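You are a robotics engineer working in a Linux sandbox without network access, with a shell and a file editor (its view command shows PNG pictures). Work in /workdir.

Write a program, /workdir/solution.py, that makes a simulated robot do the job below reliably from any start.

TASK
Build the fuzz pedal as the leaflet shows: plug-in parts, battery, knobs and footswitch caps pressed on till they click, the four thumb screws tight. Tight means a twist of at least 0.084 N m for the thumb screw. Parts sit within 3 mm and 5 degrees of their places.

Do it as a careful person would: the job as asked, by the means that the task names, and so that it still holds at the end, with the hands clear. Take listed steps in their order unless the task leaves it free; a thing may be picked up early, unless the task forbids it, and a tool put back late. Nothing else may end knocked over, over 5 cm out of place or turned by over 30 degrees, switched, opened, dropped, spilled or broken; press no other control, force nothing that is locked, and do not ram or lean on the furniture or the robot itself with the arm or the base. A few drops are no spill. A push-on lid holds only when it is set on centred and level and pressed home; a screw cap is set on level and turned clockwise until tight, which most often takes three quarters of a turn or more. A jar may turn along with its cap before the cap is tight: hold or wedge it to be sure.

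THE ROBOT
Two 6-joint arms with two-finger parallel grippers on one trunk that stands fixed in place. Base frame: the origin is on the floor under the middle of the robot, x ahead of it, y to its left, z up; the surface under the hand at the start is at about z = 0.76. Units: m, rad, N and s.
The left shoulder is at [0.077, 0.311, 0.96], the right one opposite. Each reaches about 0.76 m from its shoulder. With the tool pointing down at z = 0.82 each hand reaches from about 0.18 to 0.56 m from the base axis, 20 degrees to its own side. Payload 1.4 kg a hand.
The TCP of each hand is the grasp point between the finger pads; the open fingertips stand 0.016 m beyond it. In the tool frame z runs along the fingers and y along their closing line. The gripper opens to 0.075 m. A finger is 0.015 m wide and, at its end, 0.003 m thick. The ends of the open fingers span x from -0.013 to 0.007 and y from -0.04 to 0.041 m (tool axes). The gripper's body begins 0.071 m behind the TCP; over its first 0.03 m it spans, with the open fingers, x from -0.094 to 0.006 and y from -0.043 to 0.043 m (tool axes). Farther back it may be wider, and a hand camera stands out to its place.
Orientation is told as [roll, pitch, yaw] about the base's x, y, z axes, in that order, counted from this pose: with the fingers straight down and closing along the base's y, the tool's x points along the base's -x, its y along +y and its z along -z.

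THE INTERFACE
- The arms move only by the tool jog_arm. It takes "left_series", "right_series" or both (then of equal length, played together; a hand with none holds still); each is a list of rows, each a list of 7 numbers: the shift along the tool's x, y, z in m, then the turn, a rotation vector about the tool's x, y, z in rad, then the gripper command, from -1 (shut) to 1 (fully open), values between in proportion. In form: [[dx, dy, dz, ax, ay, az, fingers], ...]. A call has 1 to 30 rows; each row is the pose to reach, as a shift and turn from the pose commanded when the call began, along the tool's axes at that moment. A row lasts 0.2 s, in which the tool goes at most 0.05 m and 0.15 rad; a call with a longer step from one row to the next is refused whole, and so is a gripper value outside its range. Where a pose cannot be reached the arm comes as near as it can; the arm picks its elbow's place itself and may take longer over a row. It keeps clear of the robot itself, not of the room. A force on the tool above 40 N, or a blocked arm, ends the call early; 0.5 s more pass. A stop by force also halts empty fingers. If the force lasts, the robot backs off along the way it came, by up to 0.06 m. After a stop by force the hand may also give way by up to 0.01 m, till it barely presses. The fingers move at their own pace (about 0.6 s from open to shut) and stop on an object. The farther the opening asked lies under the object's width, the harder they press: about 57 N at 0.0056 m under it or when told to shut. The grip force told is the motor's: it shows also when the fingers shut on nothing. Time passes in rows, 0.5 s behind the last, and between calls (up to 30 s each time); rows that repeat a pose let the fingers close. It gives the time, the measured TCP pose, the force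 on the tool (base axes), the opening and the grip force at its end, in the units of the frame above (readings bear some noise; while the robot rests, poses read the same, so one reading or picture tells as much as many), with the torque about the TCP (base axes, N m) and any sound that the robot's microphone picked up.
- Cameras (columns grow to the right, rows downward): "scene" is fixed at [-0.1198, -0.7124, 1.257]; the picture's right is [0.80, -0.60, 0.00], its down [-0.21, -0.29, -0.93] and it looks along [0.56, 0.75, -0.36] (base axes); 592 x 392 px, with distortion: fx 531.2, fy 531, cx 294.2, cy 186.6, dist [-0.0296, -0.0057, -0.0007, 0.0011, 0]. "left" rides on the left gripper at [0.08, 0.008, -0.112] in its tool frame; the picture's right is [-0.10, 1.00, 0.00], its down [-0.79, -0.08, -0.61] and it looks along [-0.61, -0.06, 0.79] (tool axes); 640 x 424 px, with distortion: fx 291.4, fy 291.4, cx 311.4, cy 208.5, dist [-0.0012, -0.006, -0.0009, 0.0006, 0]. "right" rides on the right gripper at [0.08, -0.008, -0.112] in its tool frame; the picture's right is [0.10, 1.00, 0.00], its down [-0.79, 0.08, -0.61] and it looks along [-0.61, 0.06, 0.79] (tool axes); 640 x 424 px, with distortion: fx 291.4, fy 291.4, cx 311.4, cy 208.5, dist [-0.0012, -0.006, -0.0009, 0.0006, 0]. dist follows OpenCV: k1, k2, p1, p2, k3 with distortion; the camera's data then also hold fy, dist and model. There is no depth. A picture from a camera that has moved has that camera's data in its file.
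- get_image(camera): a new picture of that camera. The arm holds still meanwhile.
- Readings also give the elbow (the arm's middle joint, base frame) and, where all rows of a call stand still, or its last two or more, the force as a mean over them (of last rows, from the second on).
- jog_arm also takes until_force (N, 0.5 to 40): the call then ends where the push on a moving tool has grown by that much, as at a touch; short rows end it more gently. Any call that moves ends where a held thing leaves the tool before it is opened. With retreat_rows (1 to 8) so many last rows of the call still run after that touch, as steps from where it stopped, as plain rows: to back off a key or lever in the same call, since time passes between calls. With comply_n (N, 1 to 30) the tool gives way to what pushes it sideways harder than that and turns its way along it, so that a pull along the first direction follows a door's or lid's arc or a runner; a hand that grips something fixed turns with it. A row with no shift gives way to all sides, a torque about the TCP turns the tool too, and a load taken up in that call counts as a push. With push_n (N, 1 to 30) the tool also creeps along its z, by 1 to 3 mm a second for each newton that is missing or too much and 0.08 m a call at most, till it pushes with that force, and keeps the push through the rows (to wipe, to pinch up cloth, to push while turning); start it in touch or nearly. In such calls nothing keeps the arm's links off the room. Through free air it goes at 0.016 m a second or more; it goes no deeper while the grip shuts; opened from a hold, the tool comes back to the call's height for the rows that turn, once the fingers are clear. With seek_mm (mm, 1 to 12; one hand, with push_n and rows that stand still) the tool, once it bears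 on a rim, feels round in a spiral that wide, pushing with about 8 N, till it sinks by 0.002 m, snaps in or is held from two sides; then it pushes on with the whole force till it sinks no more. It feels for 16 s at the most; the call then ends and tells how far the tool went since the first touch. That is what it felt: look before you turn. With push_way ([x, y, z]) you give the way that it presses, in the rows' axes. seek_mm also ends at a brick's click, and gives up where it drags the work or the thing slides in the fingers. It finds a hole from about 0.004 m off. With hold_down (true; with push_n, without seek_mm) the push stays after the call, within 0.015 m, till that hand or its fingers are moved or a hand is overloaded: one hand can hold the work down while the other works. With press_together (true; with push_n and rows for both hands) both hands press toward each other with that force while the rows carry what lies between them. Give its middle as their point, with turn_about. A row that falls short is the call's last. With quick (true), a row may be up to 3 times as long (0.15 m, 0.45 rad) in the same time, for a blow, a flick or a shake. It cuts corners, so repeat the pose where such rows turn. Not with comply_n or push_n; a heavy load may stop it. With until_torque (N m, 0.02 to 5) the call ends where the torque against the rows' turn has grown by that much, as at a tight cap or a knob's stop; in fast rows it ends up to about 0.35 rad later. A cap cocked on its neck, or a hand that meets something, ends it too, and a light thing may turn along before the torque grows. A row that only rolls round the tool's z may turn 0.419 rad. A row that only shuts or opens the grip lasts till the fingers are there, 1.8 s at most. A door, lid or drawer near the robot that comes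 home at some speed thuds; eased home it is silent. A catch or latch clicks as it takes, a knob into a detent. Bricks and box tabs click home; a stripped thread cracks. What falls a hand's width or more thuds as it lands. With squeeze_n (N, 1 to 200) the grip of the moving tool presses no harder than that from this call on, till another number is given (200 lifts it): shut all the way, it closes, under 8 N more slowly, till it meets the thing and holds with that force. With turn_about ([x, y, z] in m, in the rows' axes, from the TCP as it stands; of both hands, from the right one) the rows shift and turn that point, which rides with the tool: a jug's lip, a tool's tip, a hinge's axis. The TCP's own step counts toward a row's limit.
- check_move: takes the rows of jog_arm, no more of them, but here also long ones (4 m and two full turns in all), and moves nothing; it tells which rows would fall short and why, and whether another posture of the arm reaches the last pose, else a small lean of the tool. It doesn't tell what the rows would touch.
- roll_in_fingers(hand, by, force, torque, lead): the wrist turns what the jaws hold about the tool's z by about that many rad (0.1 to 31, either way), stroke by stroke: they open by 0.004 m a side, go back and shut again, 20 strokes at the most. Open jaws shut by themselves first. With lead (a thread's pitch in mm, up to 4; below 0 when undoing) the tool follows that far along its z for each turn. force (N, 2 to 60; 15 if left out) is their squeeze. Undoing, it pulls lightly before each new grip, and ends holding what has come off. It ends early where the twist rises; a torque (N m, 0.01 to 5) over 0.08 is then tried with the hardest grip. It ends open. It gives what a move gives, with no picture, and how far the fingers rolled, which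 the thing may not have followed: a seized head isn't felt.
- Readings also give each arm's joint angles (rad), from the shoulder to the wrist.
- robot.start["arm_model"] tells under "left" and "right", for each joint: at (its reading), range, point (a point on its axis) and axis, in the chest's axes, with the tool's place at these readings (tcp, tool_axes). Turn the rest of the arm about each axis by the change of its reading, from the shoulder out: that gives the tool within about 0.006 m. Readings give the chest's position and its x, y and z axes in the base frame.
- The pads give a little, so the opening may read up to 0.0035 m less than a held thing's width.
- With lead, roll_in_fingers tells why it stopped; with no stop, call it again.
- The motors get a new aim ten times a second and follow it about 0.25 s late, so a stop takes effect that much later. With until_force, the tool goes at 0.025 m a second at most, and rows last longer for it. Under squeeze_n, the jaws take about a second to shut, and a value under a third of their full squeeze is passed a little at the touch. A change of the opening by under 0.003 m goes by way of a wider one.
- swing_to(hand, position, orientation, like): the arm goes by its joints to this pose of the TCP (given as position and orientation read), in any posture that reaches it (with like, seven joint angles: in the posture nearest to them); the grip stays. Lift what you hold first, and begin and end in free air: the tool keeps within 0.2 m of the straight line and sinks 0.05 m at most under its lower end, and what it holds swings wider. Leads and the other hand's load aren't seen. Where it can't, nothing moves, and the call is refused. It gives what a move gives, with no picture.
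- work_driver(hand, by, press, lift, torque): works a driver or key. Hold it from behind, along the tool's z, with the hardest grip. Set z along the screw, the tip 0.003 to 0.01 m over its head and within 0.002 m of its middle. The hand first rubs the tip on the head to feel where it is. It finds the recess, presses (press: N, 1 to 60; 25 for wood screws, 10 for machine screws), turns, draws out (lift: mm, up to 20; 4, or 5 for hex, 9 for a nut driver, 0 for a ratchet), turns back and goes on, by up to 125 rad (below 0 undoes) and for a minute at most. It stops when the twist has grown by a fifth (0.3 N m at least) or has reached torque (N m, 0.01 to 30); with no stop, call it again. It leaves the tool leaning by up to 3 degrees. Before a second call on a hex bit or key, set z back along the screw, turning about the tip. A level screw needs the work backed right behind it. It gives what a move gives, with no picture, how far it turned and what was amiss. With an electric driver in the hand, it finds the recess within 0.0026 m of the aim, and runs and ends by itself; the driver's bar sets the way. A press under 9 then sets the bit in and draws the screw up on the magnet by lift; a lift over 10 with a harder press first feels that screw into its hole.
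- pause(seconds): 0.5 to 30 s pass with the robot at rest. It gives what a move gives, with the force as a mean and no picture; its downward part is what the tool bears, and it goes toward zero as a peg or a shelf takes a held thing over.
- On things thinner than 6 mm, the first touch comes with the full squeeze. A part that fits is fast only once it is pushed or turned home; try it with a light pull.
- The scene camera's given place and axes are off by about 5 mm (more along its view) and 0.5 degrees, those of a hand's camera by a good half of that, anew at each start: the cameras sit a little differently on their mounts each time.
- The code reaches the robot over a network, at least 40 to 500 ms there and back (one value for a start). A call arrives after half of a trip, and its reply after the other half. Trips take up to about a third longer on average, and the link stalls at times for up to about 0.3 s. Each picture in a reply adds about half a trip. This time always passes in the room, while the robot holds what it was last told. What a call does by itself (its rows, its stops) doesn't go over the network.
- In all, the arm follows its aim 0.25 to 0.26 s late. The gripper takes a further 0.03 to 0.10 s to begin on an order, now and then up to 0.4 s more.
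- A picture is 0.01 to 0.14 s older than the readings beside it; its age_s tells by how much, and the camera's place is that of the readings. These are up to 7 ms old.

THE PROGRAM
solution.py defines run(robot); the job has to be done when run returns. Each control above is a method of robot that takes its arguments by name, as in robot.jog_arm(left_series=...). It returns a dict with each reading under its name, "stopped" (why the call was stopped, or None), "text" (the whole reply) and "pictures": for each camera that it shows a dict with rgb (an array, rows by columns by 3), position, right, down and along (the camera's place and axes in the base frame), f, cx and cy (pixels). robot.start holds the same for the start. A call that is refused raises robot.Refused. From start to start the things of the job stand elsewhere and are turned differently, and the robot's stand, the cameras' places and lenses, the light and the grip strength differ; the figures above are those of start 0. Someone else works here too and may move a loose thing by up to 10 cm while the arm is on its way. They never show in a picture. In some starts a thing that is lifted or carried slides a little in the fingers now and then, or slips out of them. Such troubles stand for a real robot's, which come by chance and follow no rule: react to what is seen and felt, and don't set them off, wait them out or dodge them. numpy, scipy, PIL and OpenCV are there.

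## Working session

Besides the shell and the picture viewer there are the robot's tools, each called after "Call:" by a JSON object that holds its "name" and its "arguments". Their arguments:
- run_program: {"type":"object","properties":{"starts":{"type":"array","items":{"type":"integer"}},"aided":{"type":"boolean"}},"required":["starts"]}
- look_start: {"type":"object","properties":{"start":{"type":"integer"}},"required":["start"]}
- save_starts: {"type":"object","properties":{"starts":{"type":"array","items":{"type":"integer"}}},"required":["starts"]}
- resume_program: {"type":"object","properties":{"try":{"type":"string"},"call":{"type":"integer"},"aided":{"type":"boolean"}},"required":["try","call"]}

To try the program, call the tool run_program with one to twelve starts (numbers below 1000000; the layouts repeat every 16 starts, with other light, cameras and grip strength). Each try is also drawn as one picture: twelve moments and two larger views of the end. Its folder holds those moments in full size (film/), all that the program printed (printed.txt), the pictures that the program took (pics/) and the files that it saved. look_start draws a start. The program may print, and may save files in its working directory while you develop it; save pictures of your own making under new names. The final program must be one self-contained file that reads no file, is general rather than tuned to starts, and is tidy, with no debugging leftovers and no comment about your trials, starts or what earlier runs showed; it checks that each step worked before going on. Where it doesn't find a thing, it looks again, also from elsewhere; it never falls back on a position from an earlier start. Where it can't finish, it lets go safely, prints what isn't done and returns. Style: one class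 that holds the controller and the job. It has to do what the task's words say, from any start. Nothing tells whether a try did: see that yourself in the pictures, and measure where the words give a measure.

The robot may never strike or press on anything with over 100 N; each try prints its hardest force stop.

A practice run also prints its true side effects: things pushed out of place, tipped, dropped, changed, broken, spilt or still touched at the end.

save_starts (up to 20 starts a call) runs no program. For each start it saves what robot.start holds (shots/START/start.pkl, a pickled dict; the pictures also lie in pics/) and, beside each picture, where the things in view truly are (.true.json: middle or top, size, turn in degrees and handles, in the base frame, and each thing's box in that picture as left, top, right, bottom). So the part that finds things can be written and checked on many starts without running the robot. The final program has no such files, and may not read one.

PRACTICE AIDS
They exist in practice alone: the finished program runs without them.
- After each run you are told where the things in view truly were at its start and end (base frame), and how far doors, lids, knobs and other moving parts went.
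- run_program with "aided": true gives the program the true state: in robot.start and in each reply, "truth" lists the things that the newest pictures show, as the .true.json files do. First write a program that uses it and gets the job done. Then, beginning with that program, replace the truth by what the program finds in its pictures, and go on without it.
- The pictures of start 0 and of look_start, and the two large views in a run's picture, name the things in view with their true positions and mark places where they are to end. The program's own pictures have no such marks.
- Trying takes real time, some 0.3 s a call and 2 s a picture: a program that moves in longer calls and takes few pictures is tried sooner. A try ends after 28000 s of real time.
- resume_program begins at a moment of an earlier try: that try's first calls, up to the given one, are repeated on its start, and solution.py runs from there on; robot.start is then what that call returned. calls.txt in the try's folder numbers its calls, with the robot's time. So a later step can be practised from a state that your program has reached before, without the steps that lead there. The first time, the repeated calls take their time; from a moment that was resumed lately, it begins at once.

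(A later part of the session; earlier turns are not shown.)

```bash
cd /workdir; cat src/c_const.py src/c_kit.py src/d_belief.py
```

```text
TABLE_HEIGHT = 0.76
WIDEST = 0.075
JOINT_OFFSET = np.array([0.03, 0.02, 0.02, 0.045, 0.04, 0.045])
JOINT_SLACK = 0.0018
JOINT_SAG = np.array([0, 1.3, 2.7, 3.5, 3.5, 0]) * 1e-3
JOINT_SAG_DOUBT = np.array([0.01, 0.7, 1.2, 2.5, 4, 0.01]) * 1e-3
JOINT_FRICTION = np.array([5, 16, 10, 9, 6, 6]) * 1e-3
LEAST_JOINT_STEP = np.array([1, 1.2, 2.5, 2.5, 1.5, 2]) * 1e-3
VIEWS_KEPT = 8
# The large things, each with its height over the table as the kit is laid out.
LANDMARKS = {"board": 0.0376, "panel": 0.04, "enclosure": 0.0, "parts tray": 0.026, "panel tray": 0.026}

# A colour as log(red / green) and log(blue / green), the least share of that, and its width.
HUES = {"green": (-1.05, -0.55, 0.5, 0.3), "purple": (0.8, 0.95, 0.5, 0.3), "blue": (-0.55, 0.8, 0.45, 0.3),
        "orange": (0.65, -1.2, 0.65, 0.22), "gold": (0.28, -1.0, 0.6, 0.16), "red": (1.6, 0.0, 0.55, 0.35)}
UPRIGHT_BONUS = 3.0


# ---------------------------------------------------------------- the kit and the gripper, in mm
# In a thing's own frame x points away from the builder and z up, as it stands in the finished pedal.

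@functools.lru_cache(maxsize=64)
def gripper_shape(opening):
    parts = block(-42, 0, 52, opening / 2 + 32, -71, -57) + block(-44, 0, 52, 45, -125, -71)
    for side in (-1, 1):
        def at(x, out, z):
            return x, side * (opening / 2 + out), z

        levels = [[at(x, out, z) for x in (far, 7.1) for out in (0, thick)]
                  for far, thick, z in ((-5, 2.7, 14.3), (-25.5, 7.5, -12.6), (-60, 26, -57))]
        parts += solid(levels[0] + levels[1]) + solid(levels[1] + levels[2])
        parts += path(at(-26.6, 0, -14), at(-5, 0, 14.4), at(7.1, 0, 14.3), at(7.1, 2.73, 14.3),
                      at(7.1, 7.45, -12.55), at(7.1, 17.24, -36), spacing=2.0)
    return make_shape(parts)


def camera_shape():
    return make_shape(block(0, 0, 24, 24, -27, 3))


def tray_parts():
    return block(0, 0, 104.6, 94.4, -26, 0) + rect(0, 0, 99.8, 89.6, 0) + rect(0, 0, 104.6, 94.4, -0.7)


def parts_tray_shape():
    parts = tray_parts() + block(-73.3, 0, 6.8, 11.5, 0, 5.4) + block(-24.5, -48, 6.8, 11.5, 0, 5.4)
    for side in (-1, 1):
        parts += peg(-73.3, side * 34, 5.7, 0, 5.4) + peg(-73.3, side * 68, 5.7, 0, 5.4)
        parts += block(56, side * 30, 36, 4, 0, 10)
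    return make_shape(parts)


def enclosure_shape():
    parts = block(0, 0, 59, 72.5, 0, 5) + rect(0, 0, 59, 72.5, 35) + rect(0, 0, 59, 72.5, 2)
    for a in (-1, 1):
        parts += block(a * 57.5, 0, 1.5, 72.5, 0, 35) + block(0, a * 71, 59, 1.5, 0, 35)
        parts += line((a * 56, -59.5, 35), (a * 56, 59.5, 35)) + line((-46, a * 69.5, 35), (46, a * 69.5, 35))
        for b in (-1, 1):
            parts += block(a * 52.5, b * 66, 6.5, 6.5, 0, 35) + circle(a * 51, b * 64.5, 2.2, 35)
            parts += path((a * 56, b * 59.5, 35), (a * 46, b * 59.5, 35), (a * 46, b * 69.5, 35))
            parts += line((a * 59, b * 72.5, 2), (a * 59, b * 72.5, 35), 5)
        parts += cylinder(-7.3, a * 46.3, 3.2, 5, 8.7, "gold") + cylinder(46.4, a * 46.3, 3.2, 5, 8.7, "gold")
        parts += cylinder(-7.3, a * 46.3, 1.6, 8.7, 18, foot=False)
        parts += block(-36.5 + a * 15.1, 0, 1.1, 28.1, 5, 10, "black") + block(-36.5, a * 27, 16.2, 1.1, 5, 10, "black")
    return make_shape(parts + rect(-36.5, 0, 16.2, 28.1, 10) + rect(-36.5, 0, 16.2, 28.1, 5))


def board_shape():
    parts = box(0, 0, 33, 52, -1.6, 0, "green", foot=False) + circle(-26.3, 46, 2.2, 0) + circle(-26.3, -46, 2.2, 0)
    for x in (0.7, -22.3):
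        parts += box(x, 0, 6, 10.3, 0, 5.5, "black")
        parts += cylinder(x, 31, 5.5, 0, 5.5, "black") + cylinder(x, -31, 5.5, 0, 5.5, "black")
    for y in (-36, 0, 36):
        parts += box(22.6, y, 5.7, 5.7, 0, 11, "silver") + cylinder(22.6, y, 3, 11, 40, "silver", foot=False)
    return make_shape(parts)


def panel_shape():
    parts = box(0, 0, 59, 72.5, -2, 0, "purple", foot=False) + box(0, 0, 2.5, 29.7, 0, 21)
    for side in (-1, 1):
        parts += circle(51, side * 64.5, 2.5, 0) + circle(-51, side * 64.5, 2.5, 0) + circle(41, side * 36, 4.4, 0)
        parts += cylinder(-28.6, side * 42.7, 4.5, 2.5, 15, foot=False) + peg(-28.6, side * 42.7, 7, 0, 2.5)
        parts += block(-28.6, side * 42.7, 6, 6, -13, -2)
    return make_shape(parts + circle(41, 0, 4.4, 0))


def make_shapes():
    def can(radius, height, colour):
        return make_shape(cylinder(0, 0, radius, 5.5, height, colour) + cylinder(0, 0, 3, 0, 5.5))

    def brick(height, colour):
        return make_shape(box(0, 0, 5.5, 10, 5.5, height, colour) + box(0, 0, 3.7, 8.2, 0, 5.5))

    battery = (block(0, 7.45, 12.7, 16.85, 0, 17, "black") + block(0, -14.9, 12.7, 5.5, 0, 17, "gold")
               + box(0, 1.95, 12.7, 22.35, 0, 17)[1:] + block(0, -22.4, 10, 2.1, 5, 12)
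               + path((12.7, -9.4, 0), (12.7, -9.4, 17), (-12.7, -9.4, 17), (-12.7, -9.4, 0), (12.7, -9.4, 0)))
    return {"table": make_shape(block(0, 0, 900, 900, -40, 0)), "camera": camera_shape(),
            "parts tray": parts_tray_shape(), "panel tray": make_shape(tray_parts()),
            "enclosure": enclosure_shape(), "board": board_shape(), "panel": panel_shape(),
            "capacitor": can(5.25, 18, "blue"), "transistor": can(4.9, 14, "silver"),
            "chip": brick(11, "black"), "relay": brick(17, "orange"), "battery": make_shape(battery),
            "screw": make_shape(cylinder(0, 0, 6.3, 9, 18, "gold") + cylinder(0, 0, 2, 0, 9)),
            "knob": make_shape(cylinder(0, 0, 10.3, 0, 17, "cream", top_radius=8.9)),
            "cap": make_shape(cylinder(0, 0, 11.2, 0, 11, "red", top_radius=9.6))}


def resting_turns(name):
    """The ways in which a thing may stand or lie, the upright ones first."""
    def around(tilt, count, period=360):
        return [about_z(yaw) @ turn(np.array(tilt) * DEG) for yaw in np.arange(count) * period / count * DEG]

    if name == "battery":
        return around((0, 0, 0), 36)
    if name in ("chip", "relay"):
        return (around((0, 0, 0), 12, 180) + around((0, 70 if name == "chip" else 90, 0), 20)
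                + around((90, 0, 0), 20) + around((180, 0, 0), 10, 180))
    return around((0, 0, 0), 1) + around((0, 90, 0), 20) + around((180, 0, 0), 1)


def least_support(thing):
    """The share of a thing's edges that a picture must bear out."""
    return 0.58 if "tray" in thing.name else 0.37


class PedalBuilder:
    """Keeps one estimate of the arms' errors and of every thing's pose, and does the job with it."""

    def __init__(self, robot):
        self.robot = robot
        self.shapes = make_shapes()
        self.estimate, self.covariance = np.zeros(0), np.zeros((0, 0))
        self.things, self.views, self.hands = [], [], []
        self.left, self.right = self.add_hand("left"), self.add_hand("right")
        self.table = self.add("table")
        self.put(self.table, None, frame((0.45, 0, TABLE_HEIGHT)), doubt(0.01, 2, 0.05, 0.01))
        self.note(robot.start)

    # ------------------------------------------------------------ the estimate
    # A thing's pose is kept relative to its parent: the table, another thing or a hand.

    def new_slot(self, size):
        self.estimate = np.r_[self.estimate, np.zeros(size)]
        self.covariance = np.pad(self.covariance, (0, size))
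        return slice(len(self.estimate) - size, len(self.estimate))

    def add(self, name):
        thing = Record(name=name, shape=self.shapes[name], slot=self.new_slot(6), parent=None, pose=None)
        self.things.append(thing)
        return thing

    def add_hand(self, side):
        """A hand's share of the estimate: its joints' offsets, their slack and their sag under load."""
        start = self.robot.start
        arm, tool = make_arm(start, side), self.read_pose(start, side)
        hand = Record(name="hand", side=side, arm=arm, slot=self.new_slot(18), parent=None, command=tool,
                      joints=joints_for(arm, tool), opening=WIDEST, lead=np.outer([-1, 1], JOINT_FRICTION),
                      mount=inverse(tool) @ make_view(start["pictures"][side]).read, held=None, adrift=False)
        self.estimate[hand.slot][12:] = JOINT_SAG
        self.covariance[hand.slot, hand.slot] = np.diag(np.square([*JOINT_OFFSET, *[JOINT_SLACK] * 6, *JOINT_SAG_DOUBT]))
        self.hands.append(hand)
        self.refresh()
        hand.camera = self.add("camera")
        self.put(hand.camera, hand, hand.pose @ hand.mount, doubt(2.7, 2.7, 0.22, 0.22))
        return hand

    @staticmethod
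    def read_pose(reply, side):
        return frame(reply[side + "_position"], Rotation.from_euler("xyz", reply[side + "_orientation"]).as_matrix() @ TOOL_DOWN)

    def note(self, reply):
        for hand in self.hands:
            hand.width, hand.force = reply[hand.side + "_width"], np.array(reply[hand.side + "_ft_force"])
            hand.shape = gripper_shape(round(hand.width / MM * 5) / 5)
            self.note_pose(hand, self.read_pose(reply, hand.side))

    def note_pose(self, hand, read):
        """Takes a new reading of the tool; what was known of the slack fades as the joints move."""
        joints = joints_for(hand.arm, read)
        moved = np.abs(joints - hand.joints)
        kept = np.exp(-moved / 0.15)
        offsets, slack = hand.slot.start + np.arange(12).reshape(2, 6)
        self.estimate[slack] *= kept
        self.covariance[slack] *= kept[:, None]
        self.covariance[:, slack] *= kept
        self.covariance[slack, slack] += (1 - kept ** 2) * JOINT_SLACK ** 2
        self.covariance[offsets, offsets] += moved * 0.0004 ** 2
        hand.joints = joints
        self.refresh()

    def joint_errors(self, hand, true):
        """How the hand's share of the estimate adds up to its joints' errors in this posture."""
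        return np.hstack([np.eye(6), np.eye(6), np.diag(gravity_loads(hand.arm, true))])

    def refresh(self):
        for hand in self.hands:
            share = self.estimate[hand.slot]
            hand.errors = self.joint_errors(hand, hand.joints + share[:6])
            hand.true = hand.joints + hand.errors @ share
            hand.pose = tool_pose(hand.arm, hand.true)

        def refresh_children(parent):
            for thing in self.things + self.views:
                if thing.parent is parent and thing.pose is not None:
                    thing.local = nudged(frame(thing.pivot), self.estimate[thing.slot]) @ shifted(thing.anchor, -thing.pivot)
                    thing.pose = thing.local if parent is None else parent.pose @ thing.local
                    refresh_children(thing)

        for root in (None, *self.hands):
            refresh_children(root)

    def dependence(self, thing, point):
        """How a frame that rides on the thing at this point depends on the estimate."""
        rows = np.zeros((6, len(self.estimate)))
        while thing is not None:
            if thing.name == "hand":
                rows[:, thing.slot] = arm_jacobian(thing.arm, thing.true, point) @ thing.errors
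            else:
                base = np.eye(4) if thing.parent is None else thing.parent.pose
                rows[:, thing.slot] = carried(point - apply(base, thing.pivot), base[:3, :3])
            thing = thing.parent
        return rows

    def relation(self, thing, other):
        return self.dependence(thing, thing.pose[:3, 3]) - self.dependence(other, thing.pose[:3, 3])

    def put(self, thing, parent, pose, covariance):
        """Sets a thing's pose afresh, known that well along its parent's axes."""
        self.estimate[thing.slot] = self.covariance[thing.slot] = self.covariance[:, thing.slot] = 0
        self.covariance[thing.slot, thing.slot] = covariance
        thing.parent, thing.pose = parent, pose
        thing.anchor = pose if parent is None else inverse(parent.pose) @ pose
        thing.pivot = thing.anchor[:3, 3]
        self.refresh()

    def attach(self, thing, parent, like=None):
        """Lets a thing ride on a new parent from where it is, or from where `like` is."""
        like = like or thing
        rows = carried(axes=np.eye(3) if parent is None else parent.pose[:3, :3]).T @ self.relation(like, parent)
        cross = rows @ self.covariance
        own = cross @ rows.T
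        self.put(thing, parent, like.pose, own)
        cross[:, thing.slot] = own
        self.covariance[thing.slot], self.covariance[:, thing.slot] = cross, cross.T

    def loosen(self, thing, covariance):
        lever = carried(thing.pivot - thing.local[:3, 3])
        self.covariance[thing.slot, thing.slot] += lever @ covariance @ lever.T

    def absorb(self, thing, other, relative, information, pull=np.zeros(6)):
        """Takes in that the thing has this pose relative to the other, known that well along the other's axes."""
        before = self.estimate.copy()
        for attempt in range(4):
            rows = carried(axes=other.pose[:3, :3]).T @ self.relation(thing, other)
            miss = step_between(inverse(other.pose) @ thing.pose, relative)
            cross = self.covariance @ rows.T
            gain = cross @ np.linalg.inv(np.eye(6) + information @ rows @ cross)
            after = before + gain @ (information @ (miss + rows @ (self.estimate - before)) + pull)
            change, self.estimate = np.abs(after - self.estimate).max(), after
            self.refresh()
            if change < 0.01:
                break
        self.covariance -= gain @ information @ cross.T
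        self.covariance = (self.covariance + self.covariance.T) / 2
        for each in self.things + self.views:
            if each.pose is not None:
                each.anchor, self.estimate[each.slot] = each.local, 0

    # ------------------------------------------------------------ seeing

    def known(self, *names):
        return [thing for thing in self.things if thing.pose is not None and thing.name in names]

    def others(self, *left_out):
        return [thing for thing in self.things if thing.pose is not None and thing.name not in ("table", "camera")
                and not any(thing is each for each in left_out)]

    def blockers(self, view, thing, point):
        """What may hide the thing, if it is near this point; the gripper stands as it did in the view."""
        found = [] if thing.name == "hand" else [(view.gripper, view.pose @ view.tool, 0.7 * MM)]
        sight = view.pose[:3, 3] - point
        for other in self.others(thing):
            away = apply(other.pose, other.shape.middle) - point
            near = np.linalg.norm(away - sight * np.clip(away @ sight / (sight @ sight), 0, 1))
            if near < other.shape.reach + thing.shape.reach and (view is self.views[-1] or other.parent.name != "hand"):
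                found.append((other.shape, other.pose, 0.0))
        return found

    def look(self, hand, *things):
        """Takes a picture and fits the fingers, the large things and the named ones to it."""
        view = make_view(self.robot.get_image(camera=hand.side)["pictures"][hand.side])
        self.note_pose(hand, view.read @ inverse(hand.mount))
        view.slot = self.views.pop(0).slot if len(self.views) >= VIEWS_KEPT else self.new_slot(6)
        view.hand, view.gripper, view.tints, view.fits = hand, hand.shape, {}, {}
        self.attach(view, None, like=hand.camera)
        self.views.append(view)
        if hand.held is None and hand.width > 10 * MM:
            self.measure(view, hand)
        view.tool = inverse(view.pose) @ hand.pose
        for thing in self.known(*LANDMARKS):
            if thing.parent.name != "hand" and not any(thing is each for each in things):
                if np.linalg.norm(thing.pose[:3, 3] - view.pose[:3, 3]) < 0.36 and self.spread(thing, view) < 8 * MM:
                    self.measure(view, thing)
        return all([self.measure(view, thing) for thing in things])

    def spread(self, thing, other):
        """How poorly the thing's place is known relative to the other."""
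        rows = self.relation(thing, other)[:3]
        return np.sqrt(np.trace(rows @ self.covariance @ rows.T) / 2)

    def measure(self, view, thing):
        """Fits the thing to the view's edges and, if they bear it out, takes the result in."""
        rows = self.relation(thing, view)
        covariance = rows @ self.covariance @ rows.T + doubt(0.15, 0.15, 0.08, 0.08)
        fit = match([(view, self.blockers(view, thing, thing.pose[:3, 3]))], thing.shape, thing.pose, covariance)
        step = step_between(thing.pose, fit.pose)
        fit.surprise = np.sqrt(step @ np.linalg.solve(covariance, step))
        view.fits[id(thing)] = fit
        if fit.count < (30 if thing.name in LANDMARKS else 14) or fit.support < least_support(thing) or fit.surprise > 6:
            return False
        self.take_in(view, thing, fit)
        return True

    def take_in(self, view, thing, fit):
        """Takes in a fit, but trusts it no further than edges can be placed in a picture."""
        sight = apply(fit.pose, thing.shape.middle) - view.pose[:3, 3]
        pixel = np.linalg.norm(sight) / view.focal[0]
        floor = np.diag(np.repeat([0.15 * pixel, 0.25 * pixel / thing.shape.reach], 3) ** 2)
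        floor[:3, :3] += np.outer(sight, sight) * (0.2 * pixel / thing.shape.reach) ** 2
        damping = np.linalg.inv(np.eye(6) + fit.information @ floor)
        axes = carried(axes=view.pose[:3, :3])
        self.absorb(thing, view, inverse(view.pose) @ fit.pose, axes.T @ damping @ fit.information @ axes,
                    axes.T @ damping @ fit.pull)
```

```bash
cd /workdir; cat src/e_find.py dev/build.py dev/vis.py dev/t2.py solution.py; ls runs; ls shots/0 shots/0/*
```

```text
    # ------------------------------------------------------------ finding

    def ground(self, points, thing=None):
        """The height of the table, tray, floor or plate that lies under each point."""
        heights = np.full(len(points), self.table.pose[2, 3])
        for deck in self.known(*LANDMARKS):
            if deck is not thing and deck.parent.name != "hand":
                top = deck.shape.corners[0].max(0)
                local = apply(inverse(deck.pose), np.c_[points[:, :2], heights * 0 + deck.pose[2, 3]])
                over = (np.abs(local[:, :2]) < top[:2] + MM).all(1)
                heights[over] = np.maximum(heights[over], deck.pose[2, 3] + top[2] - local[over, 2])
        return heights

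    def free_tints(self, view, thing):
        """The thing's colours in the view, but for what the gripper and known things account for."""
        hidden = silhouette(view, view.gripper, view.pose @ view.tool, 4)
        tints = {}
        for colour in thing.shape.colours[:2 if thing.name == "battery" else 1]:
            tints[colour] = tint(view, colour) * ~hidden
            for other in self.others(thing):
                if colour in other.shape.colours:
                    tints[colour] *= ~silhouette(view, other.shape, other.pose, 2, colour)
        return Record(view=view, hidden=hidden, tints=tints)

    def spots(self, thing, pictures, middle, half, rise, count):
        """The places in an area where the views agree most on the thing's colour."""
        xs, ys = (np.arange(-each, each, 2 * MM) + centre for centre, each in zip(middle, half))
        grid = np.stack(np.meshgrid(xs, ys, [0.0], indexing="ij"), -1)[:, :, 0]
        grid[..., 2] = self.ground(grid.reshape(-1, 3), thing).reshape(grid.shape[:2]) + rise
        votes, voters = np.zeros((2, *grid.shape[:2]), np.float32)
        for picture in pictures:
            pixels = project(picture.view, grid)
            voters += sample((~picture.hidden).astype(np.float32), pixels)
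            votes += sample(sum(picture.tints.values()), pixels)
        size = thing.shape.reach / (2 * MM)
        votes = cv2.GaussianBlur(votes / (voters + 0.7), (0, 0), size / 4)
        peaks = (votes == cv2.dilate(votes, np.ones((int(size) // 2 * 2 + 1,) * 2))) & (votes > 0.04)
        return grid[peaks][np.argsort(-votes[peaks])[:count]]

    def rough_poses(self, thing, pictures, sights, spot, turns, slack, count):
        """The likeliest of the ways in which the thing may rest near the spot."""
        shape = thing.shape
        steps = np.array([(x, y, z, 0, 0, 0) for x, y in itertools.product(np.linspace(-slack, slack, 7), repeat=2)
                          for z in (0, 4 * MM)])
        coloured = [(colour, corners * 0.7 + corners.mean(0) * 0.3) for colour, corners in zip(shape.colours, shape.corners)
                    if colour in pictures[0].tints]
        rated = []
        for rotation in turns:
            pose = frame(spot - rotation @ np.vstack([corners for _, corners in coloured]).mean(0), rotation)
            pose[2, 3] += self.ground(spot[None])[0] - apply(pose, shape.skin)[:, 2].min()
            scores = -steps[:, 2] / MM * 0.5
            for picture, (view, blockers) in zip(pictures, sights):
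                marks = seen_marks(view, shape, pose, blockers)
                if len(marks.index) > 5:
                    blur = slack / 6 * view.focal[0] / np.linalg.norm(spot - view.pose[:3, 3])
                    scores = scores + (edge_agreement(marks, spot, steps, blur) - 0.2).sum(1)
                    for colour, corners in coloured:
                        pixels = project(view, apply(pose, corners) + steps[:, None, :3])
                        scores = scores + (sample(picture.tints[colour], pixels).mean(1) - 0.4) * len(marks.index) / 2
            rated.append((scores.max() + UPRIGHT_BONUS * (rotation[2, 2] > 0.99), nudged(pose, steps[scores.argmax()])))
        return [pose for _, pose in sorted(rated, key=lambda pair: -pair[0])[:count]]

    @staticmethod
    def colour_merit(thing, pose, pictures):
        """How well the pose covers the thing's colours and nothing else, and the share that has them."""
        merit, area, tinted = 0.0, 1e-6, 0.0
        for picture in pictures:
            scale = picture.view.focal[0] / np.linalg.norm(pose[:3, 3] - picture.view.pose[:3, 3]) * thing.shape.reach
            for colour, sureness in picture.tints.items():
                covered = sureness[silhouette(picture.view, thing.shape, pose, 0, colour) & ~picture.hidden]
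                merit += (covered - 0.35).sum() / scale ** 2 * len(thing.shape.points) / 3
                area, tinted = area + len(covered), tinted + covered.sum()
        return merit, tinted / area

    def candidates(self, thing, views, middle, half, rise=7 * MM):
        """Poses in the area at which the views show the thing, the best first."""
        pictures = [self.free_tints(view, thing) for view in views]
        found = []
        for spot in self.spots(thing, pictures, middle, half, rise, 9 if thing.name in ("transistor", "chip") else 4):
            near = [picture for picture in pictures if inside(picture.view, project(picture.view, spot), 12)]
            near = sorted(near, key=lambda picture: np.linalg.norm(spot - picture.view.pose[:3, 3])
                          + picture.hidden[tuple(project(picture.view, spot).astype(int)[::-1])])[:4]
            if not near:
                continue
            sights = [(picture.view, self.blockers(picture.view, thing, spot)) for picture in near]
            slack = 9 * MM if thing.shape.reach > 20 * MM else 4.5 * MM
            for pose in self.rough_poses(thing, near, sights, spot, resting_turns(thing.name), slack, 3):
                flat = abs(pose[2, 3] - self.ground(spot[None])[0]) < MM and tilt_of(pose) < DEG
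                doubts = [doubt(1.5, 2, 10, 9)] + [doubt(1.5, 0.4, 0.7, 8)] * int(flat)
                for index, covariance in enumerate(doubts):
                    fit = match(sights, thing.shape, pose, covariance)
                    merit, fit.tinted = self.colour_merit(thing, fit.pose, near)
                    fit.merit += merit + UPRIGHT_BONUS * (index + (tilt_of(fit.pose) < 25 * DEG))
                    fit.merit /= np.sqrt(len(near))
                    fit.doubt = covariance
                    if fit.count > 14 and not self.overlaps(thing, fit.pose):
                        found.append(fit)
        return sorted(found, key=lambda fit: -fit.merit)

    def overlaps(self, thing, pose):
        return any(np.linalg.norm(apply(pose, thing.shape.middle) - apply(other.pose, other.shape.middle)) < 7 * MM
                   for other in self.others(thing) if other.name not in LANDMARKS)

    def find_outline(self, thing, middle, half, yaws):
        """Finds one of the large things, which all lie level, by its outline in the newest view."""
        view = self.views[-1]
        level = frame((*middle, self.table.pose[2, 3] + LANDMARKS[thing.name]))
        rows = self.dependence(view, level[:3, 3]) - self.dependence(self.table, level[:3, 3])
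        spreads = np.sqrt(np.diag(rows @ self.covariance @ rows.T))
        plate = thing.shape.colours[0] is not None
        rough = spreads[2] > 4 * MM
        xs, ys = (np.arange(-each, each + MM, 5 * MM) for each in half)
        steps = np.array([(x, y, z, 0, 0, 0) for x in xs for y in ys for z in ((-0.025, 0, 0.025) if rough else (0,))])
        picture = self.free_tints(view, thing) if plate else None
        rated = []
        for yaw in yaws:
            pose = level @ frame(rotation=about_z(yaw))
            marks = seen_marks(view, thing.shape, pose, [], bold=True, margin=-200)
            if len(marks.index):
                scores = edge_agreement(marks, pose[:3, 3], steps, 6 if rough else 3).sum(1)
                for share, worth in ((0.85, 1), (1.2, -1)) * plate:
                    pixels = project(view, apply(pose, thing.shape.points[marks.index[::3]] * share) + steps[:, None, :3])
                    scores += sample(sum(picture.tints.values()), pixels).sum(1) * worth * 2
                rated += [(scores[index], nudged(pose, steps[index])) for index in np.argsort(-scores)[:2]]
        covariance = doubt(4, spreads[2] / MM * 0.7 + 0.7 + 3 * plate, spreads[3:5].max() / DEG + 0.2 + plate, 3.5)
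        fits = [match([(view, self.blockers(view, thing, pose[:3, 3]))], thing.shape, pose, covariance)
                for _, pose in sorted(rated, key=lambda pair: -pair[0])[:10 if plate else 5]]
        fit = max(fits, key=lambda each: each.merit, default=None)
        if fit is None or fit.count < 60 or fit.support < least_support(thing) + 0.03:
            return False
        self.put(thing, self.table, frame((*fit.pose[:2, 3], level[2, 3]), about_z(yaw_of(fit.pose))),
                 doubt(100, 3, 1, 20) if plate else doubt(100, 0.5, 0.08, 20))
        self.take_in(view, thing, fit)
        view.fits[id(thing)] = fit
        return True
import glob,os,sys,types
ORDER=['a_geom','b_sight','c_const','c_kit','d_belief','e_find','f_move','g_handle','h_job']
def text(): return ''.join(open(f'/workdir/src/{n}.py').read() for n in ORDER if os.path.exists(f'/workdir/src/{n}.py'))
def load():
    m=types.ModuleType('prog'); sys.modules['prog']=m
    for_tb=f'/tmp/prog_{os.getpid()}.py'; t=text(); open(for_tb,'w').write(t)
    exec(compile(t,for_tb,'exec'),m.__dict__); return m
if __name__=='__main__': open('/workdir/solution.py','w').write(text())
import sys,pickle,time
sys.path.insert(0,'/workdir/dev')
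import build
if 'prog' not in sys.modules: build.load()
from prog import *
import prog
np.set_printoptions(linewidth=200,suppress=True,precision=2)
def overlay(b,v,things=None,scale=2,box=None,gam=0.8,extra=(),pad=12):
    things=b.others() if things is None else things
    ms=[seen_marks(v,t.shape,t.pose,b.blockers(v,t,t.pose[:3,3])) for t in things if t.pose is not None]
    ms+=[seen_marks(v,s,p,[]) for s,p in extra]
    if box=='auto':
        px=np.vstack([m.pixels for m in ms]); box=np.r_[np.maximum(px.min(0)-pad,0),np.minimum(px.max(0)+pad,v.size)].astype(int) if len(px) else None
    if box is None: box=(0,0,*v.size)
    ms.append(seen_marks(v,v.gripper,v.pose@v.tool,[]))
    x0,y0,x1,y1=[int(max(0,c)) for c in box]
    im=(255*(np.clip(v.rgb[y0:y1,x0:x1,::-1],0,255)/255)**gam).astype(np.uint8); im=cv2.resize(im,None,fx=scale,fy=scale,interpolation=cv2.INTER_CUBIC)
    for m in ms:
      for p,n in zip(m.pixels,m.normals):
        c=(p-(x0,y0)+0.5)*scale-0.5; t=n[::-1]*[1,-1]*(1.5 if scale>1.5 else 0.5)
        cv2.line(im,tuple(((c-t)*16).astype(int)),tuple(((c+t)*16).astype(int)),(0,255,255),1,cv2.LINE_AA,4)
    return im[::-1,::-1].copy()
def tile(ims,cols,out='/workdir/v/a.png'):
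    rows=[]
    for i in range(0,len(ims),cols):
        r=ims[i:i+cols];H=max(x.shape[0] for x in r); rows.append(np.hstack([np.pad(x,((0,H-x.shape[0]),(0,2),(0,0))) for x in r]))
    W=max(r.shape[1] for r in rows); cv2.imwrite(out,np.vstack([np.pad(r,((0,2),(0,W-r.shape[1]),(0,0))) for r in rows]))
def ps(T): return f'{T[:3,3]*1000} yaw {yaw_of(T)/DEG:.1f} tilt {tilt_of(T)/DEG:.1f}'
from vis import *
for S in map(int,sys.argv[1:]):
  L=[x for x in pickle.load(open(f'/workdir/runs/005_start{S}/log.pkl','rb')) if x[0]=='survey']
  class R:
    start=pickle.load(open(f'/workdir/shots/{S}/start.pkl','rb'))
    def get_image(camera): return R.next
  b=PedalBuilder(R); ims=[]
  T={n:b.add(n) for n in LANDMARKS}; sup={n:[] for n in LANDMARKS}; sur=[]
  for i,(t,c,r,l) in enumerate(L):
    h=b.left if c=='left' else b.right; b.note(l); R.next=r; t0=time.time(); 
    b.look(h); v=b.views[-1]
    if i in(0,16):
        n='board' if i==0 else 'panel'; n2='parts tray' if i==0 else 'panel tray'
        ok=b.find_outline(T[n],(0.58,0.2 if i==0 else -0.2),(0.1,0.1),np.arange(0,360,7.5)*DEG); print(n,ok and (v.fits[id(T[n])].support,ps(T[n].pose)),time.time()-t0)
        ok=b.find_outline(T[n2],(0.55,0.2 if i==0 else -0.2),(0.08,0.08),np.arange(-12,13,3)*DEG); print(n2,ok and (v.fits[id(T[n2])].support,ps(T[n2].pose)),time.time()-t0)
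        ims.append(overlay(b,v,scale=1.2))
    if i==18:
        n2='enclosure'; ok=b.find_outline(T[n2],(0.52,0),(0.12,0.08),np.arange(-12,13,4)*DEG); print(n2,ok and (v.fits[id(T[n2])].support,ps(T[n2].pose)),time.time()-t0); ims.append(overlay(b,v,scale=1.2))
    for n,t in T.items():
        f=v.fits.get(id(t))
        if f and f.count>30: sup[n].append(round(f.support*100)); sur.append(round(getattr(f,'surprise',0),1))
  ims.append(overlay(b,v,scale=1.2))
  for n,t in T.items(): print(n,t.pose is not None and ps(t.pose),sup[n])
  print(np.array(sur))
  for h in b.hands: print(b.estimate[h.slot]*1000,b.estimate[h.camera.slot]*1000)
tile(ims,2)
import sys,os
sys.path.insert(0,'/workdir/dev')
from base import *
def run(robot):
    c=Ctl(robot)
    for h,y in(('left',0.12),('right',-0.1)):
        p0,R0_=c.cmd[h]
        p=np.array((0.56,y,0.93));R=c.tilted(h,p,42)
        c.last=robot.swing_to(hand=h,position=list(p),orientation=list(R2rpy(R))); c.cmd[h]=(p,R)
        for g in(1,0.2,-0.5,-0.85):
            c.move(h,p,R,g=g,hold=4); c.snap(h,'grip')
        c.last=robot.swing_to(hand=h,position=list(p0),orientation=list(R2rpy(R0_))); c.cmd[h]=(p0,R0_)
    c.save()
002_start13
003_start10
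004_start14
005_start11
005_start15
005_start3
006_start0
006_start3
007_start1
007_start2
007_start4
shots/0/start.pkl

shots/0:
pics
start.pkl

shots/0/pics:
000_left.json
000_left.png
000_left.true.json
000_right.json
000_right.png
000_right.true.json
000_scene.json
000_scene.png
000_scene.true.json
```

View /workdir/start0/pics/000_scene.png

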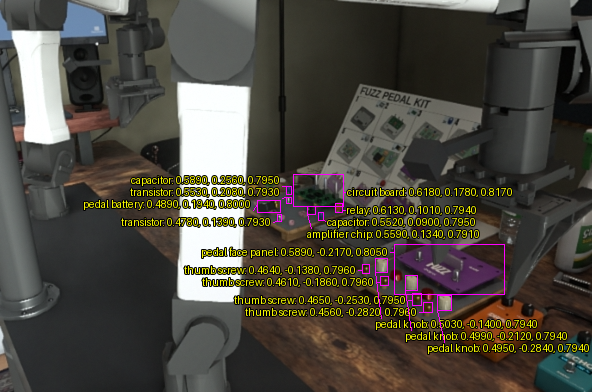

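```bash
cd /workdir; cat dev/base.py dev/mont.py; cat shots/0/pics/000_scene.true.json | python3 -c "
import json,sys
d=json.load(sys.stdin)
print(type(d)); 
for t in (d if isinstance(d,list) else d['things']): print(t)
"; python3 - <<'E'
import pickle,numpy as np
L=pickle.load(open('/workdir/runs/005_start3/log.pkl','rb'))
np.set_printoptions(precision=3,suppress=True)
for t,c,r,l in L: print(t,c,np.array(l[c+'_position']),np.array(l[c+'_orientation']))
print(L[0][3]['text'])
E
```

```text
import numpy as np, pickle, time
from kin import *
class Ctl:
    def __init__(s,robot,start=None):
        s.r=robot; s.last=robot.start
        st=start or robot.start
        s.arm={h:Arm(st,h) for h in('left','right')}
        s.cmd={h:s.pose(h) for h in s.arm}
        s.grip={h:1.0 for h in s.arm}
        s.log=[]
    def pose(s,h): return np.array(s.last[h+'_position']),rpy2R(s.last[h+'_orientation'])
    def q(s,h): return np.array(s.last[h+'_joint angles'])[[0,1,3,4,5,6]]
    def move(s,h,p,R=None,v=0.035,w=0.12,g=None,hold=0,**kw):
        p0,Rc=s.cmd[h]; R=Rc if R is None else R; p=np.array(p,float)
        if g is not None: s.grip[h]=g
        d=Rc.T@(p-p0); a=lg(Rc.T@R)
        n=int(max(1,np.ceil(np.linalg.norm(d)/v),np.ceil(np.linalg.norm(a)/w)))
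        if n+hold>30:
            s.move(h,(p+p0)/2,Rc@rv(a/2),v,w,**kw); return s.move(h,p,R,v,w,hold=hold,**kw)
        rows=[[*(d*k/n),*(a*k/n),s.grip[h]] for k in range(1,n+1)]; rows+=[rows[-1]]*hold
        s.last=s.r.jog_arm(**{h+'_series':[[float(x) for x in r] for r in rows]},**kw)
        s.cmd[h]=(p,R)
        if s.last['stopped']: print('STOPPED',s.last['stopped']); s.cmd[h]=s.pose(h)
        return s.last
    def err(s,h,p,R):
        pm,Rm=s.pose(h); return np.round((pm-p)*1000,1),np.round(np.degrees(lg(Rm@R.T)),1)
    def snap(s,cam,tag=''):
        r=s.r.get_image(camera=cam); s.log.append((tag,cam,r,s.last)); return r
    def save(s,name='log.pkl'): pickle.dump(s.log,open(name,'wb'))
    def tilted(s,h,p,tilt,yaw=0):
        az=np.arctan2(*(np.array(p)-s.arm[h].pt[0])[[1,0]])
        return rv([0,0,az])@rv([0,-np.radians(tilt),0])@rv([0,0,np.radians(yaw)])@R0
import sys,cv2,numpy as np,glob
# mont.py out dir cols scale ids...   (pictures turned upright)
out,d,cols,sc=sys.argv[1],sys.argv[2],int(sys.argv[3]),float(sys.argv[4])
ims=[]
for a in sys.argv[5:]:
    crop=None
    if ':' in a: a,c=a.split(':'); crop=[int(x) for x in c.split(',')]
    f=sorted(glob.glob(f'{d}/pics/{int(a):03d}_*.png'))[0]; im=cv2.imread(f)
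    if 'scene' not in f: im=im[::-1,::-1]
    if crop: im=im[crop[1]:crop[3],crop[0]:crop[2]]
    im=cv2.resize(im,None,fx=sc,fy=sc,interpolation=cv2.INTER_CUBIC)
    cv2.putText(im,a,(3,14),0,0.5,(0,255,255),1); ims.append(im)
H=max(i.shape[0] for i in ims);W=max(i.shape[1] for i in ims)
ims=[np.pad(i,((0,H-i.shape[0]),(0,W-i.shape[1]),(0,0))) for i in ims]
while len(ims)%cols: ims.append(ims[0]*0)
cv2.imwrite(out,np.vstack([np.hstack(ims[i:i+cols]) for i in range(0,len(ims),cols)]))
<class 'dict'>
{'name': 'circuit board', 'centre': [0.618, 0.178, 0.817], 'size': [0.104, 0.066, 0.042], 'yaw': -90.0, 'tilt': 0, 'foot_top_z': [0.796, 0.838], 'box': [293, 174, 343, 206]}
{'name': 'pedal face panel', 'centre': [0.589, -0.217, 0.805], 'size': [0.145, 0.118, 0.032], 'yaw': -93.0, 'tilt': 0, 'foot_top_z': [0.789, 0.821], 'box': [394, 244, 504, 294]}
{'name': 'transistor', 'centre': [0.478, 0.139, 0.793], 'size': [0.01, 0.01, 0.014], 'yaw': -103.0, 'tilt': 0, 'foot_top_z': [0.786, 0.8], 'box': [277, 214, 281, 221]}
{'name': 'transistor', 'centre': [0.553, 0.208, 0.793], 'size': [0.01, 0.01, 0.014], 'yaw': -160.0, 'tilt': 0, 'foot_top_z': [0.786, 0.8], 'box': [286, 197, 291, 203]}
{'name': 'capacitor', 'centre': [0.552, 0.09, 0.795], 'size': [0.011, 0.011, 0.018], 'yaw': -123.0, 'tilt': 0, 'foot_top_z': [0.786, 0.804], 'box': [318, 212, 323, 220]}
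{'name': 'capacitor', 'centre': [0.589, 0.256, 0.795], 'size': [0.011, 0.011, 0.018], 'yaw': 116.0, 'tilt': 0, 'foot_top_z': [0.786, 0.804], 'box': [286, 186, 291, 194]}
{'name': 'amplifier chip', 'centre': [0.559, 0.134, 0.791], 'size': [0.02, 0.011, 0.011], 'yaw': 69.0, 'tilt': 69, 'foot_top_z': [0.784, 0.798], 'box': [307, 206, 315, 214]}
{'name': 'relay', 'centre': [0.613, 0.101, 0.794], 'size': [0.02, 0.011, 0.017], 'yaw': 38.0, 'tilt': 0, 'foot_top_z': [0.786, 0.803], 'box': [335, 203, 342, 212]}
{'name': 'pedal battery', 'centre': [0.489, 0.194, 0.8], 'size': [0.049, 0.026, 0.017], 'yaw': 18.0, 'tilt': 16, 'foot_top_z': [0.786, 0.813], 'box': [257, 200, 280, 212]}
{'name': 'thumb screw', 'centre': [0.464, -0.138, 0.796], 'size': [0.013, 0.013, 0.018], 'yaw': 177.0, 'tilt': 0, 'foot_top_z': [0.787, 0.805], 'box': [362, 264, 369, 273]}
{'name': 'thumb screw', 'centre': [0.461, -0.186, 0.796], 'size': [0.013, 0.013, 0.018], 'yaw': 177.0, 'tilt': 0, 'foot_top_z': [0.787, 0.805], 'box': [380, 276, 388, 285]}
{'name': 'thumb screw', 'centre': [0.465, -0.253, 0.795], 'size': [0.013, 0.013, 0.018], 'yaw': 28.0, 'tilt': 0, 'foot_top_z': [0.786, 0.804], 'box': [412, 293, 421, 305]}
{'name': 'thumb screw', 'centre': [0.456, -0.282, 0.796], 'size': [0.013, 0.013, 0.018], 'yaw': 177.0, 'tilt': 0, 'foot_top_z': [0.787, 0.805], 'box': [423, 302, 432, 312]}
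{'name': 'pedal knob', 'centre': [0.503, -0.14, 0.794], 'size': [0.02, 0.02, 0.017], 'yaw': -93.0, 'tilt': 0, 'foot_top_z': [0.786, 0.803], 'box': [375, 258, 387, 272]}
{'name': 'pedal knob', 'centre': [0.499, -0.212, 0.794], 'size': [0.02, 0.02, 0.017], 'yaw': -43.0, 'tilt': 0, 'foot_top_z': [0.786, 0.803], 'box': [405, 275, 417, 290]}
{'name': 'pedal knob', 'centre': [0.495, -0.284, 0.794], 'size': [0.02, 0.02, 0.017], 'yaw': 7.0, 'tilt': 0, 'foot_top_z': [0.786, 0.803], 'box': [437, 295, 451, 310]}
grip left [0.332 0.042 0.935] [ 0.014 -0.695 -1.566]
grip left [0.332 0.042 0.935] [ 0.012 -0.693 -1.566]
grip left [0.332 0.042 0.935] [ 0.012 -0.693 -1.566]
grip left [0.332 0.042 0.934] [ 0.011 -0.693 -1.566]
grip left [0.331 0.042 0.934] [ 0.011 -0.693 -1.566]
grip left [0.331 0.042 0.934] [ 0.009 -0.693 -1.566]
survey left [0.448 0.197 0.953] [-0.004 -0.011  0.002]
survey left [0.495 0.197 0.925] [-0.005 -0.087 -0.169]
survey left [0.538 0.219 0.904] [ 0.012 -0.173 -0.522]
survey left [0.578 0.24  0.884] [-0.002 -0.361 -0.693]
survey left [0.6   0.202 0.885] [-0.007 -0.394  0.   ]
survey left [0.599 0.162 0.874] [ 0.011 -0.598  0.429]
survey left [0.559 0.144 0.869] [ 0.019 -0.423  0.353]
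survey left [0.618 0.179 0.875] [ 0.003 -0.478 -0.173]
survey left [0.548 0.103 0.868] [ 0.003 -0.296 -0.345]
survey left [0.5   0.123 0.858] [ 0.001 -0.08  -0.864]
survey left [0.501 0.148 0.853] [-0.009 -0.012  0.161]
survey left [0.498 0.199 0.834] [0.012 0.012 0.683]
survey left [0.532 0.022 0.904] [ 0.002 -0.396 -0.508]
survey left [ 0.569 -0.     0.859] [ 0.    -0.571 -0.518]
survey left [ 0.541 -0.003  0.857] [ 0.017 -0.501 -1.047]
survey left [0.521 0.001 0.843] [ 0.004 -0.484 -0.18 ]
survey right [ 0.456 -0.198  0.949] [ 0.007 -0.031  0.005]
survey right [ 0.498 -0.198  0.921] [ 0.002 -0.091  0.171]
survey right [ 0.538 -0.218  0.903] [-0.007 -0.178  0.52 ]
survey right [ 0.578 -0.237  0.881] [ 0.009 -0.364  0.695]
survey right [ 0.599 -0.201  0.883] [ 0.003 -0.386  0.005]
survey right [ 0.601 -0.201  0.877] [-0.009 -0.517 -0.427]
survey right [ 0.626 -0.208  0.859] [-0.003 -0.463  0.171]
survey right [ 0.499 -0.2    0.841] [-0.01   0.004 -0.513]
survey right [ 0.508 -0.149  0.852] [ 0.005 -0.042  0.166]
survey right [ 0.481 -0.26   0.835] [0.004 0.009 0.691]
survey right [ 0.549 -0.102  0.884] [ 0.007 -0.324  0.352]
survey right [ 0.53  -0.021  0.903] [ 0.004 -0.389  0.511]
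survey right [ 0.577 -0.03   0.849] [-0.002 -0.511  0.517]
survey right [ 0.552 -0.036  0.835] [-0.002 -0.486  1.04 ]
survey right [ 0.53  -0.041  0.842] [ 0.005 -0.422  0.003]
survey right [ 0.52  -0.038  0.823] [-0.003 -0.255  0.518]
 right [ 0.522 -0.048  0.799] [ 0.004 -0.328  0.489]
 right [ 0.486 -0.044  0.8  ] [-0.014 -0.408  0.494]Traceback (most recent call last):
  File "<stdin>", line 4, in <module>
KeyError: 'scene_position'
```

```bash
cd /workdir; python3 - <<'E'
import pickle,numpy as np,cv2
L=[x for x in pickle.load(open('/workdir/runs/005_start3/log.pkl','rb')) if x[0]=='survey']
ims=[L[i][2]['pictures'][L[i][1]]['rgb'][::-1,::-1,::-1] for i in (0,6,16,24)]
cv2.imwrite('v/a.png',np.vstack([np.hstack(ims[:2]),np.hstack(ims[2:])]))
E
```

```text
(no output)
```

View /workdir/v/a.png

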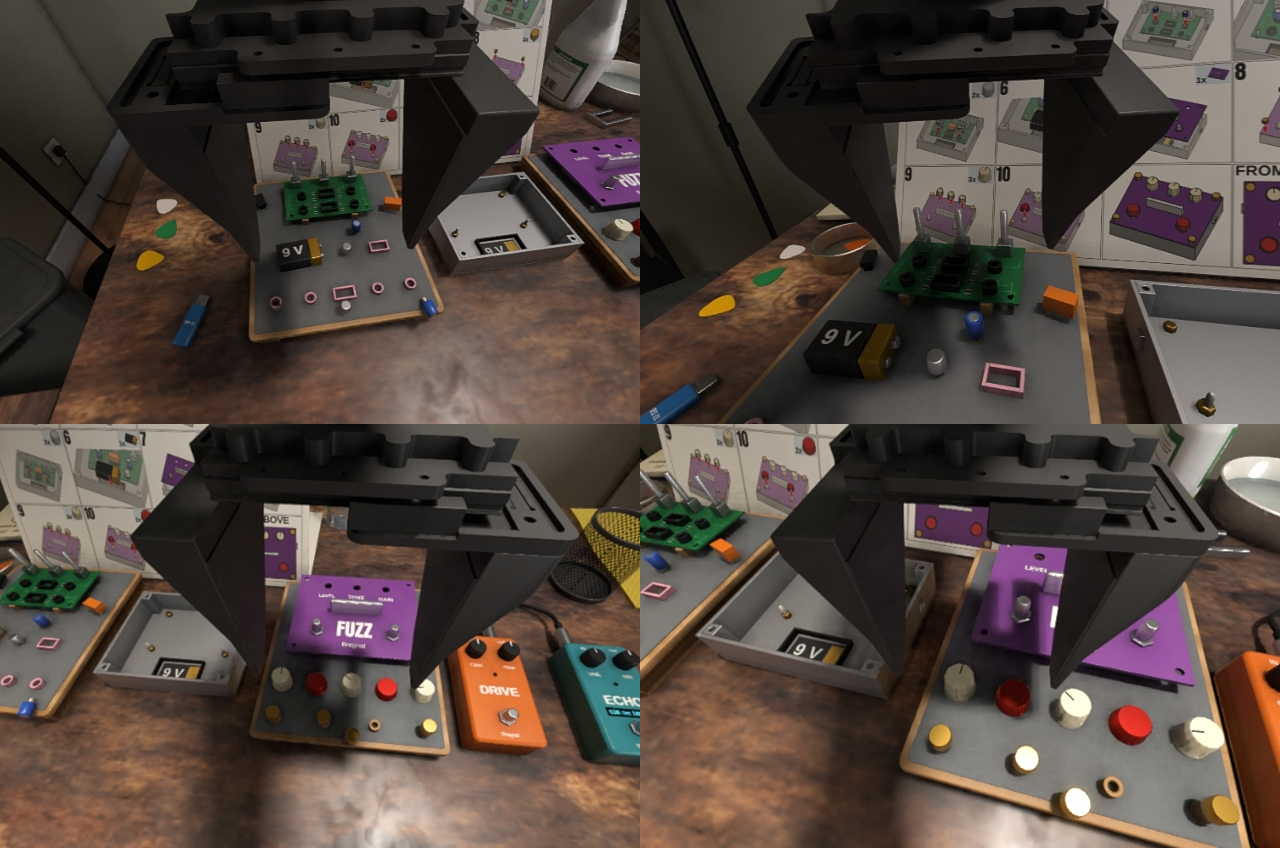

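```bash
cd /workdir; df -h . | tail -1; free -m; python3 - <<'E'
import pickle,numpy as np
L=pickle.load(open('/workdir/runs/005_start3/log.pkl','rb'))
print(L[0][3]['text']); print([k for k in L[0][3]]); print(L[0][2]['text']); print({k:(v if k!='rgb' else 0) for k,v in L[0][2]['pictures']['left'].items()})
for t,c,r,l in L[-8:]: print(l['text'][:400]); print('--')
E
cat runs/005_start3/calls.txt | tail -8
```

```text
/dev/vda        252G  1.7G   80G   3% /
               total        used        free      shared  buff/cache   available
Mem:            3991         195        3903          13          33        3796
Swap:              0           0           0
clock: 9.0
left_position: [0.3322, 0.0419, 0.935]
left_orientation: [0.014, -0.695, -1.566]
left_ft_force: [0.9, -0.7, 1.8]
left_ft_torque: [0.06, 0.03, -0.02]
left_width: 0.0746
left_gripper_force: 0.2
left_joint angles: [0.602, 0.119, 0.0, 1.951, 0.618, 1.026, -0.831]
left_elbow: [0.1027, 0.2711, 1.2195]
right_position: [0.3591, -0.1212, 0.9281]
right_orientation: [0.005, 0.0, 0.002]
right_ft_force: [-2.8, -1.9, -1.2]
right_ft_torque: [0.01, -0.03, 0.03]
right_width: 0.075
right_gripper_force: 0.1
right_joint angles: [0.478, 0.454, 0.0, 1.471, 1.213, 1.566, 0.476]
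right_elbow: [0.1802, -0.2391, 1.199]
left joints allow a turn about the tool's z of: [1.222, -2.967]
chest position: [-0.0, -0.0, 0.9601]
chest axes: [[1.0, 0.0, 0.0], [0.0, 1.0, 0.0], [0.0, 0.0, 1.0]]
['stopped', 'text', 'clock', 'left_position', 'left_orientation', 'left_ft_force', 'left_ft_torque', 'left_width', 'left_gripper_force', 'left_joint angles', 'left_elbow', 'right_position', 'right_orientation', 'right_ft_force', 'right_ft_torque', 'right_width', 'right_gripper_force', 'right_joint angles', 'right_elbow', "left joints allow a turn about the tool's z of", 'chest position', 'chest axes', 'pictures']
taken
{'position': array([0.3394, 0.1736, 0.969 ]), 'right': array([ 0.9953, -0.0615,  0.0735]), 'down': array([-0.0852, -0.2151,  0.9729]), 'along': array([-0.044 , -0.9747, -0.2193]), 'f': 291.4, 'cx': 311.4, 'cy': 208.5, 'fy': 291.4, 'dist': array([-0.0012, -0.006 , -0.0009,  0.0006,  0.    ]), 'model': 'radial', 'age_s': 0.041, 'rgb': 0}
clock: 117.6
left_position: [0.3007, 0.3509, 0.9767]
left_orientation: [0.004, 0.005, -0.002]
left_ft_force: [0.7, -0.7, 0.5]
left_ft_torque: [0.01, -0.04, 0.02]
left_width: 0.0746
left_gripper_force: 0.1
left_joint angles: [-0.175, 0.068, 0.0, 1.768, 1.309, 1.576, -0.176]
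left_elbow: [0.0963, 0.3098, 1.2235]
right_position: [0.5772, -0.0305, 0.8488]
right_orientation: [-0.002, -0.511, 0.517]
righ
--
clock: 120.3
left_position: [0.3007, 0.3509, 0.9768]
left_orientation: [0.004, 0.005, -0.002]
left_ft_force: [0.4, 0.4, -0.3]
left_ft_torque: [-0.02, -0.01, 0.02]
left_width: 0.0746
left_gripper_force: 0.1
left_joint angles: [-0.175, 0.068, 0.0, 1.768, 1.309, 1.576, -0.176]
left_elbow: [0.0963, 0.3098, 1.2235]
right_position: [0.5518, -0.0363, 0.8347]
right_orientation: [-0.002, -0.486, 1.04]
righ
--
clock: 124.0
left_position: [0.3007, 0.3509, 0.9769]
left_orientation: [0.004, 0.003, -0.002]
left_ft_force: [0.8, 0.0, -0.3]
left_ft_torque: [0.02, -0.01, -0.02]
left_width: 0.0746
left_gripper_force: 0.0
left_joint angles: [-0.175, 0.068, 0.0, 1.768, 1.309, 1.576, -0.176]
left_elbow: [0.0963, 0.3098, 1.2235]
right_position: [0.5299, -0.041, 0.8419]
right_orientation: [0.005, -0.422, 0.003]
right
--
clock: 126.9
left_position: [0.3007, 0.3509, 0.977]
left_orientation: [0.004, 0.003, -0.002]
left_ft_force: [0.2, -0.3, -0.7]
left_ft_torque: [0.06, -0.03, 0.0]
left_width: 0.0746
left_gripper_force: 0.0
left_joint angles: [-0.175, 0.068, 0.0, 1.768, 1.309, 1.576, -0.176]
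left_elbow: [0.0963, 0.3098, 1.2235]
right_position: [0.52, -0.0384, 0.8231]
right_orientation: [-0.003, -0.255, 0.518]
right_f
--
clock: 138.5
left_position: [0.3006, 0.3511, 0.9772]
left_orientation: [0.004, 0.003, -0.002]
left_ft_force: [0.8, -0.7, -0.1]
left_ft_torque: [0.02, -0.03, 0.01]
left_width: 0.0746
left_gripper_force: 0.0
left_joint angles: [-0.175, 0.066, 0.0, 1.768, 1.309, 1.574, -0.176]
left_elbow: [0.0963, 0.3098, 1.2235]
right_position: [0.5219, -0.0483, 0.7994]
right_orientation: [0.004, -0.328, 0.489]
righ
--
clock: 150.7
left_position: [0.3006, 0.3512, 0.9775]
left_orientation: [0.004, 0.002, -0.002]
left_ft_force: [-0.1, 0.4, -0.1]
left_mean force: [1.02, 0.36, 0.14]
left_ft_torque: [0.01, -0.03, 0.01]
left_width: 0.0746
left_gripper_force: 0.1
left_joint angles: [-0.175, 0.066, 0.0, 1.768, 1.309, 1.574, -0.176]
left_elbow: [0.0952, 0.3059, 1.2238]
right_position: [0.4856, -0.0436, 0.8001]
right_orie
--
clock: 150.7
left_position: [0.3006, 0.3512, 0.9775]
left_orientation: [0.004, 0.002, -0.002]
left_ft_force: [-0.1, 0.4, -0.1]
left_mean force: [1.02, 0.36, 0.14]
left_ft_torque: [0.01, -0.03, 0.01]
left_width: 0.0746
left_gripper_force: 0.1
left_joint angles: [-0.175, 0.066, 0.0, 1.768, 1.309, 1.574, -0.176]
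left_elbow: [0.0952, 0.3059, 1.2238]
right_position: [0.4856, -0.0436, 0.8001]
right_orie
--
clock: 157.2
left_position: [0.3007, 0.351, 0.9776]
left_orientation: [0.004, 0.002, -0.004]
left_ft_force: [0.8, -0.3, -0.9]
left_ft_torque: [0.01, -0.03, 0.0]
left_width: 0.0746
left_gripper_force: 0.1
left_joint angles: [-0.175, 0.066, 0.0, 1.766, 1.309, 1.574, -0.176]
left_elbow: [0.0952, 0.3059, 1.2238]
right_position: [0.3508, -0.198, 0.9757]
right_orientation: [-0.004, 0.0, 0.014]
right_ft_
--
91 148.8 s jog_arm
92 150.7 s jog_arm
93 151.1 s get_image
94 151.7 s get_image
95 153.3 s jog_arm
96 154.9 s jog_arm
97 157.2 s jog_arm
98 157.7 s get_image
```

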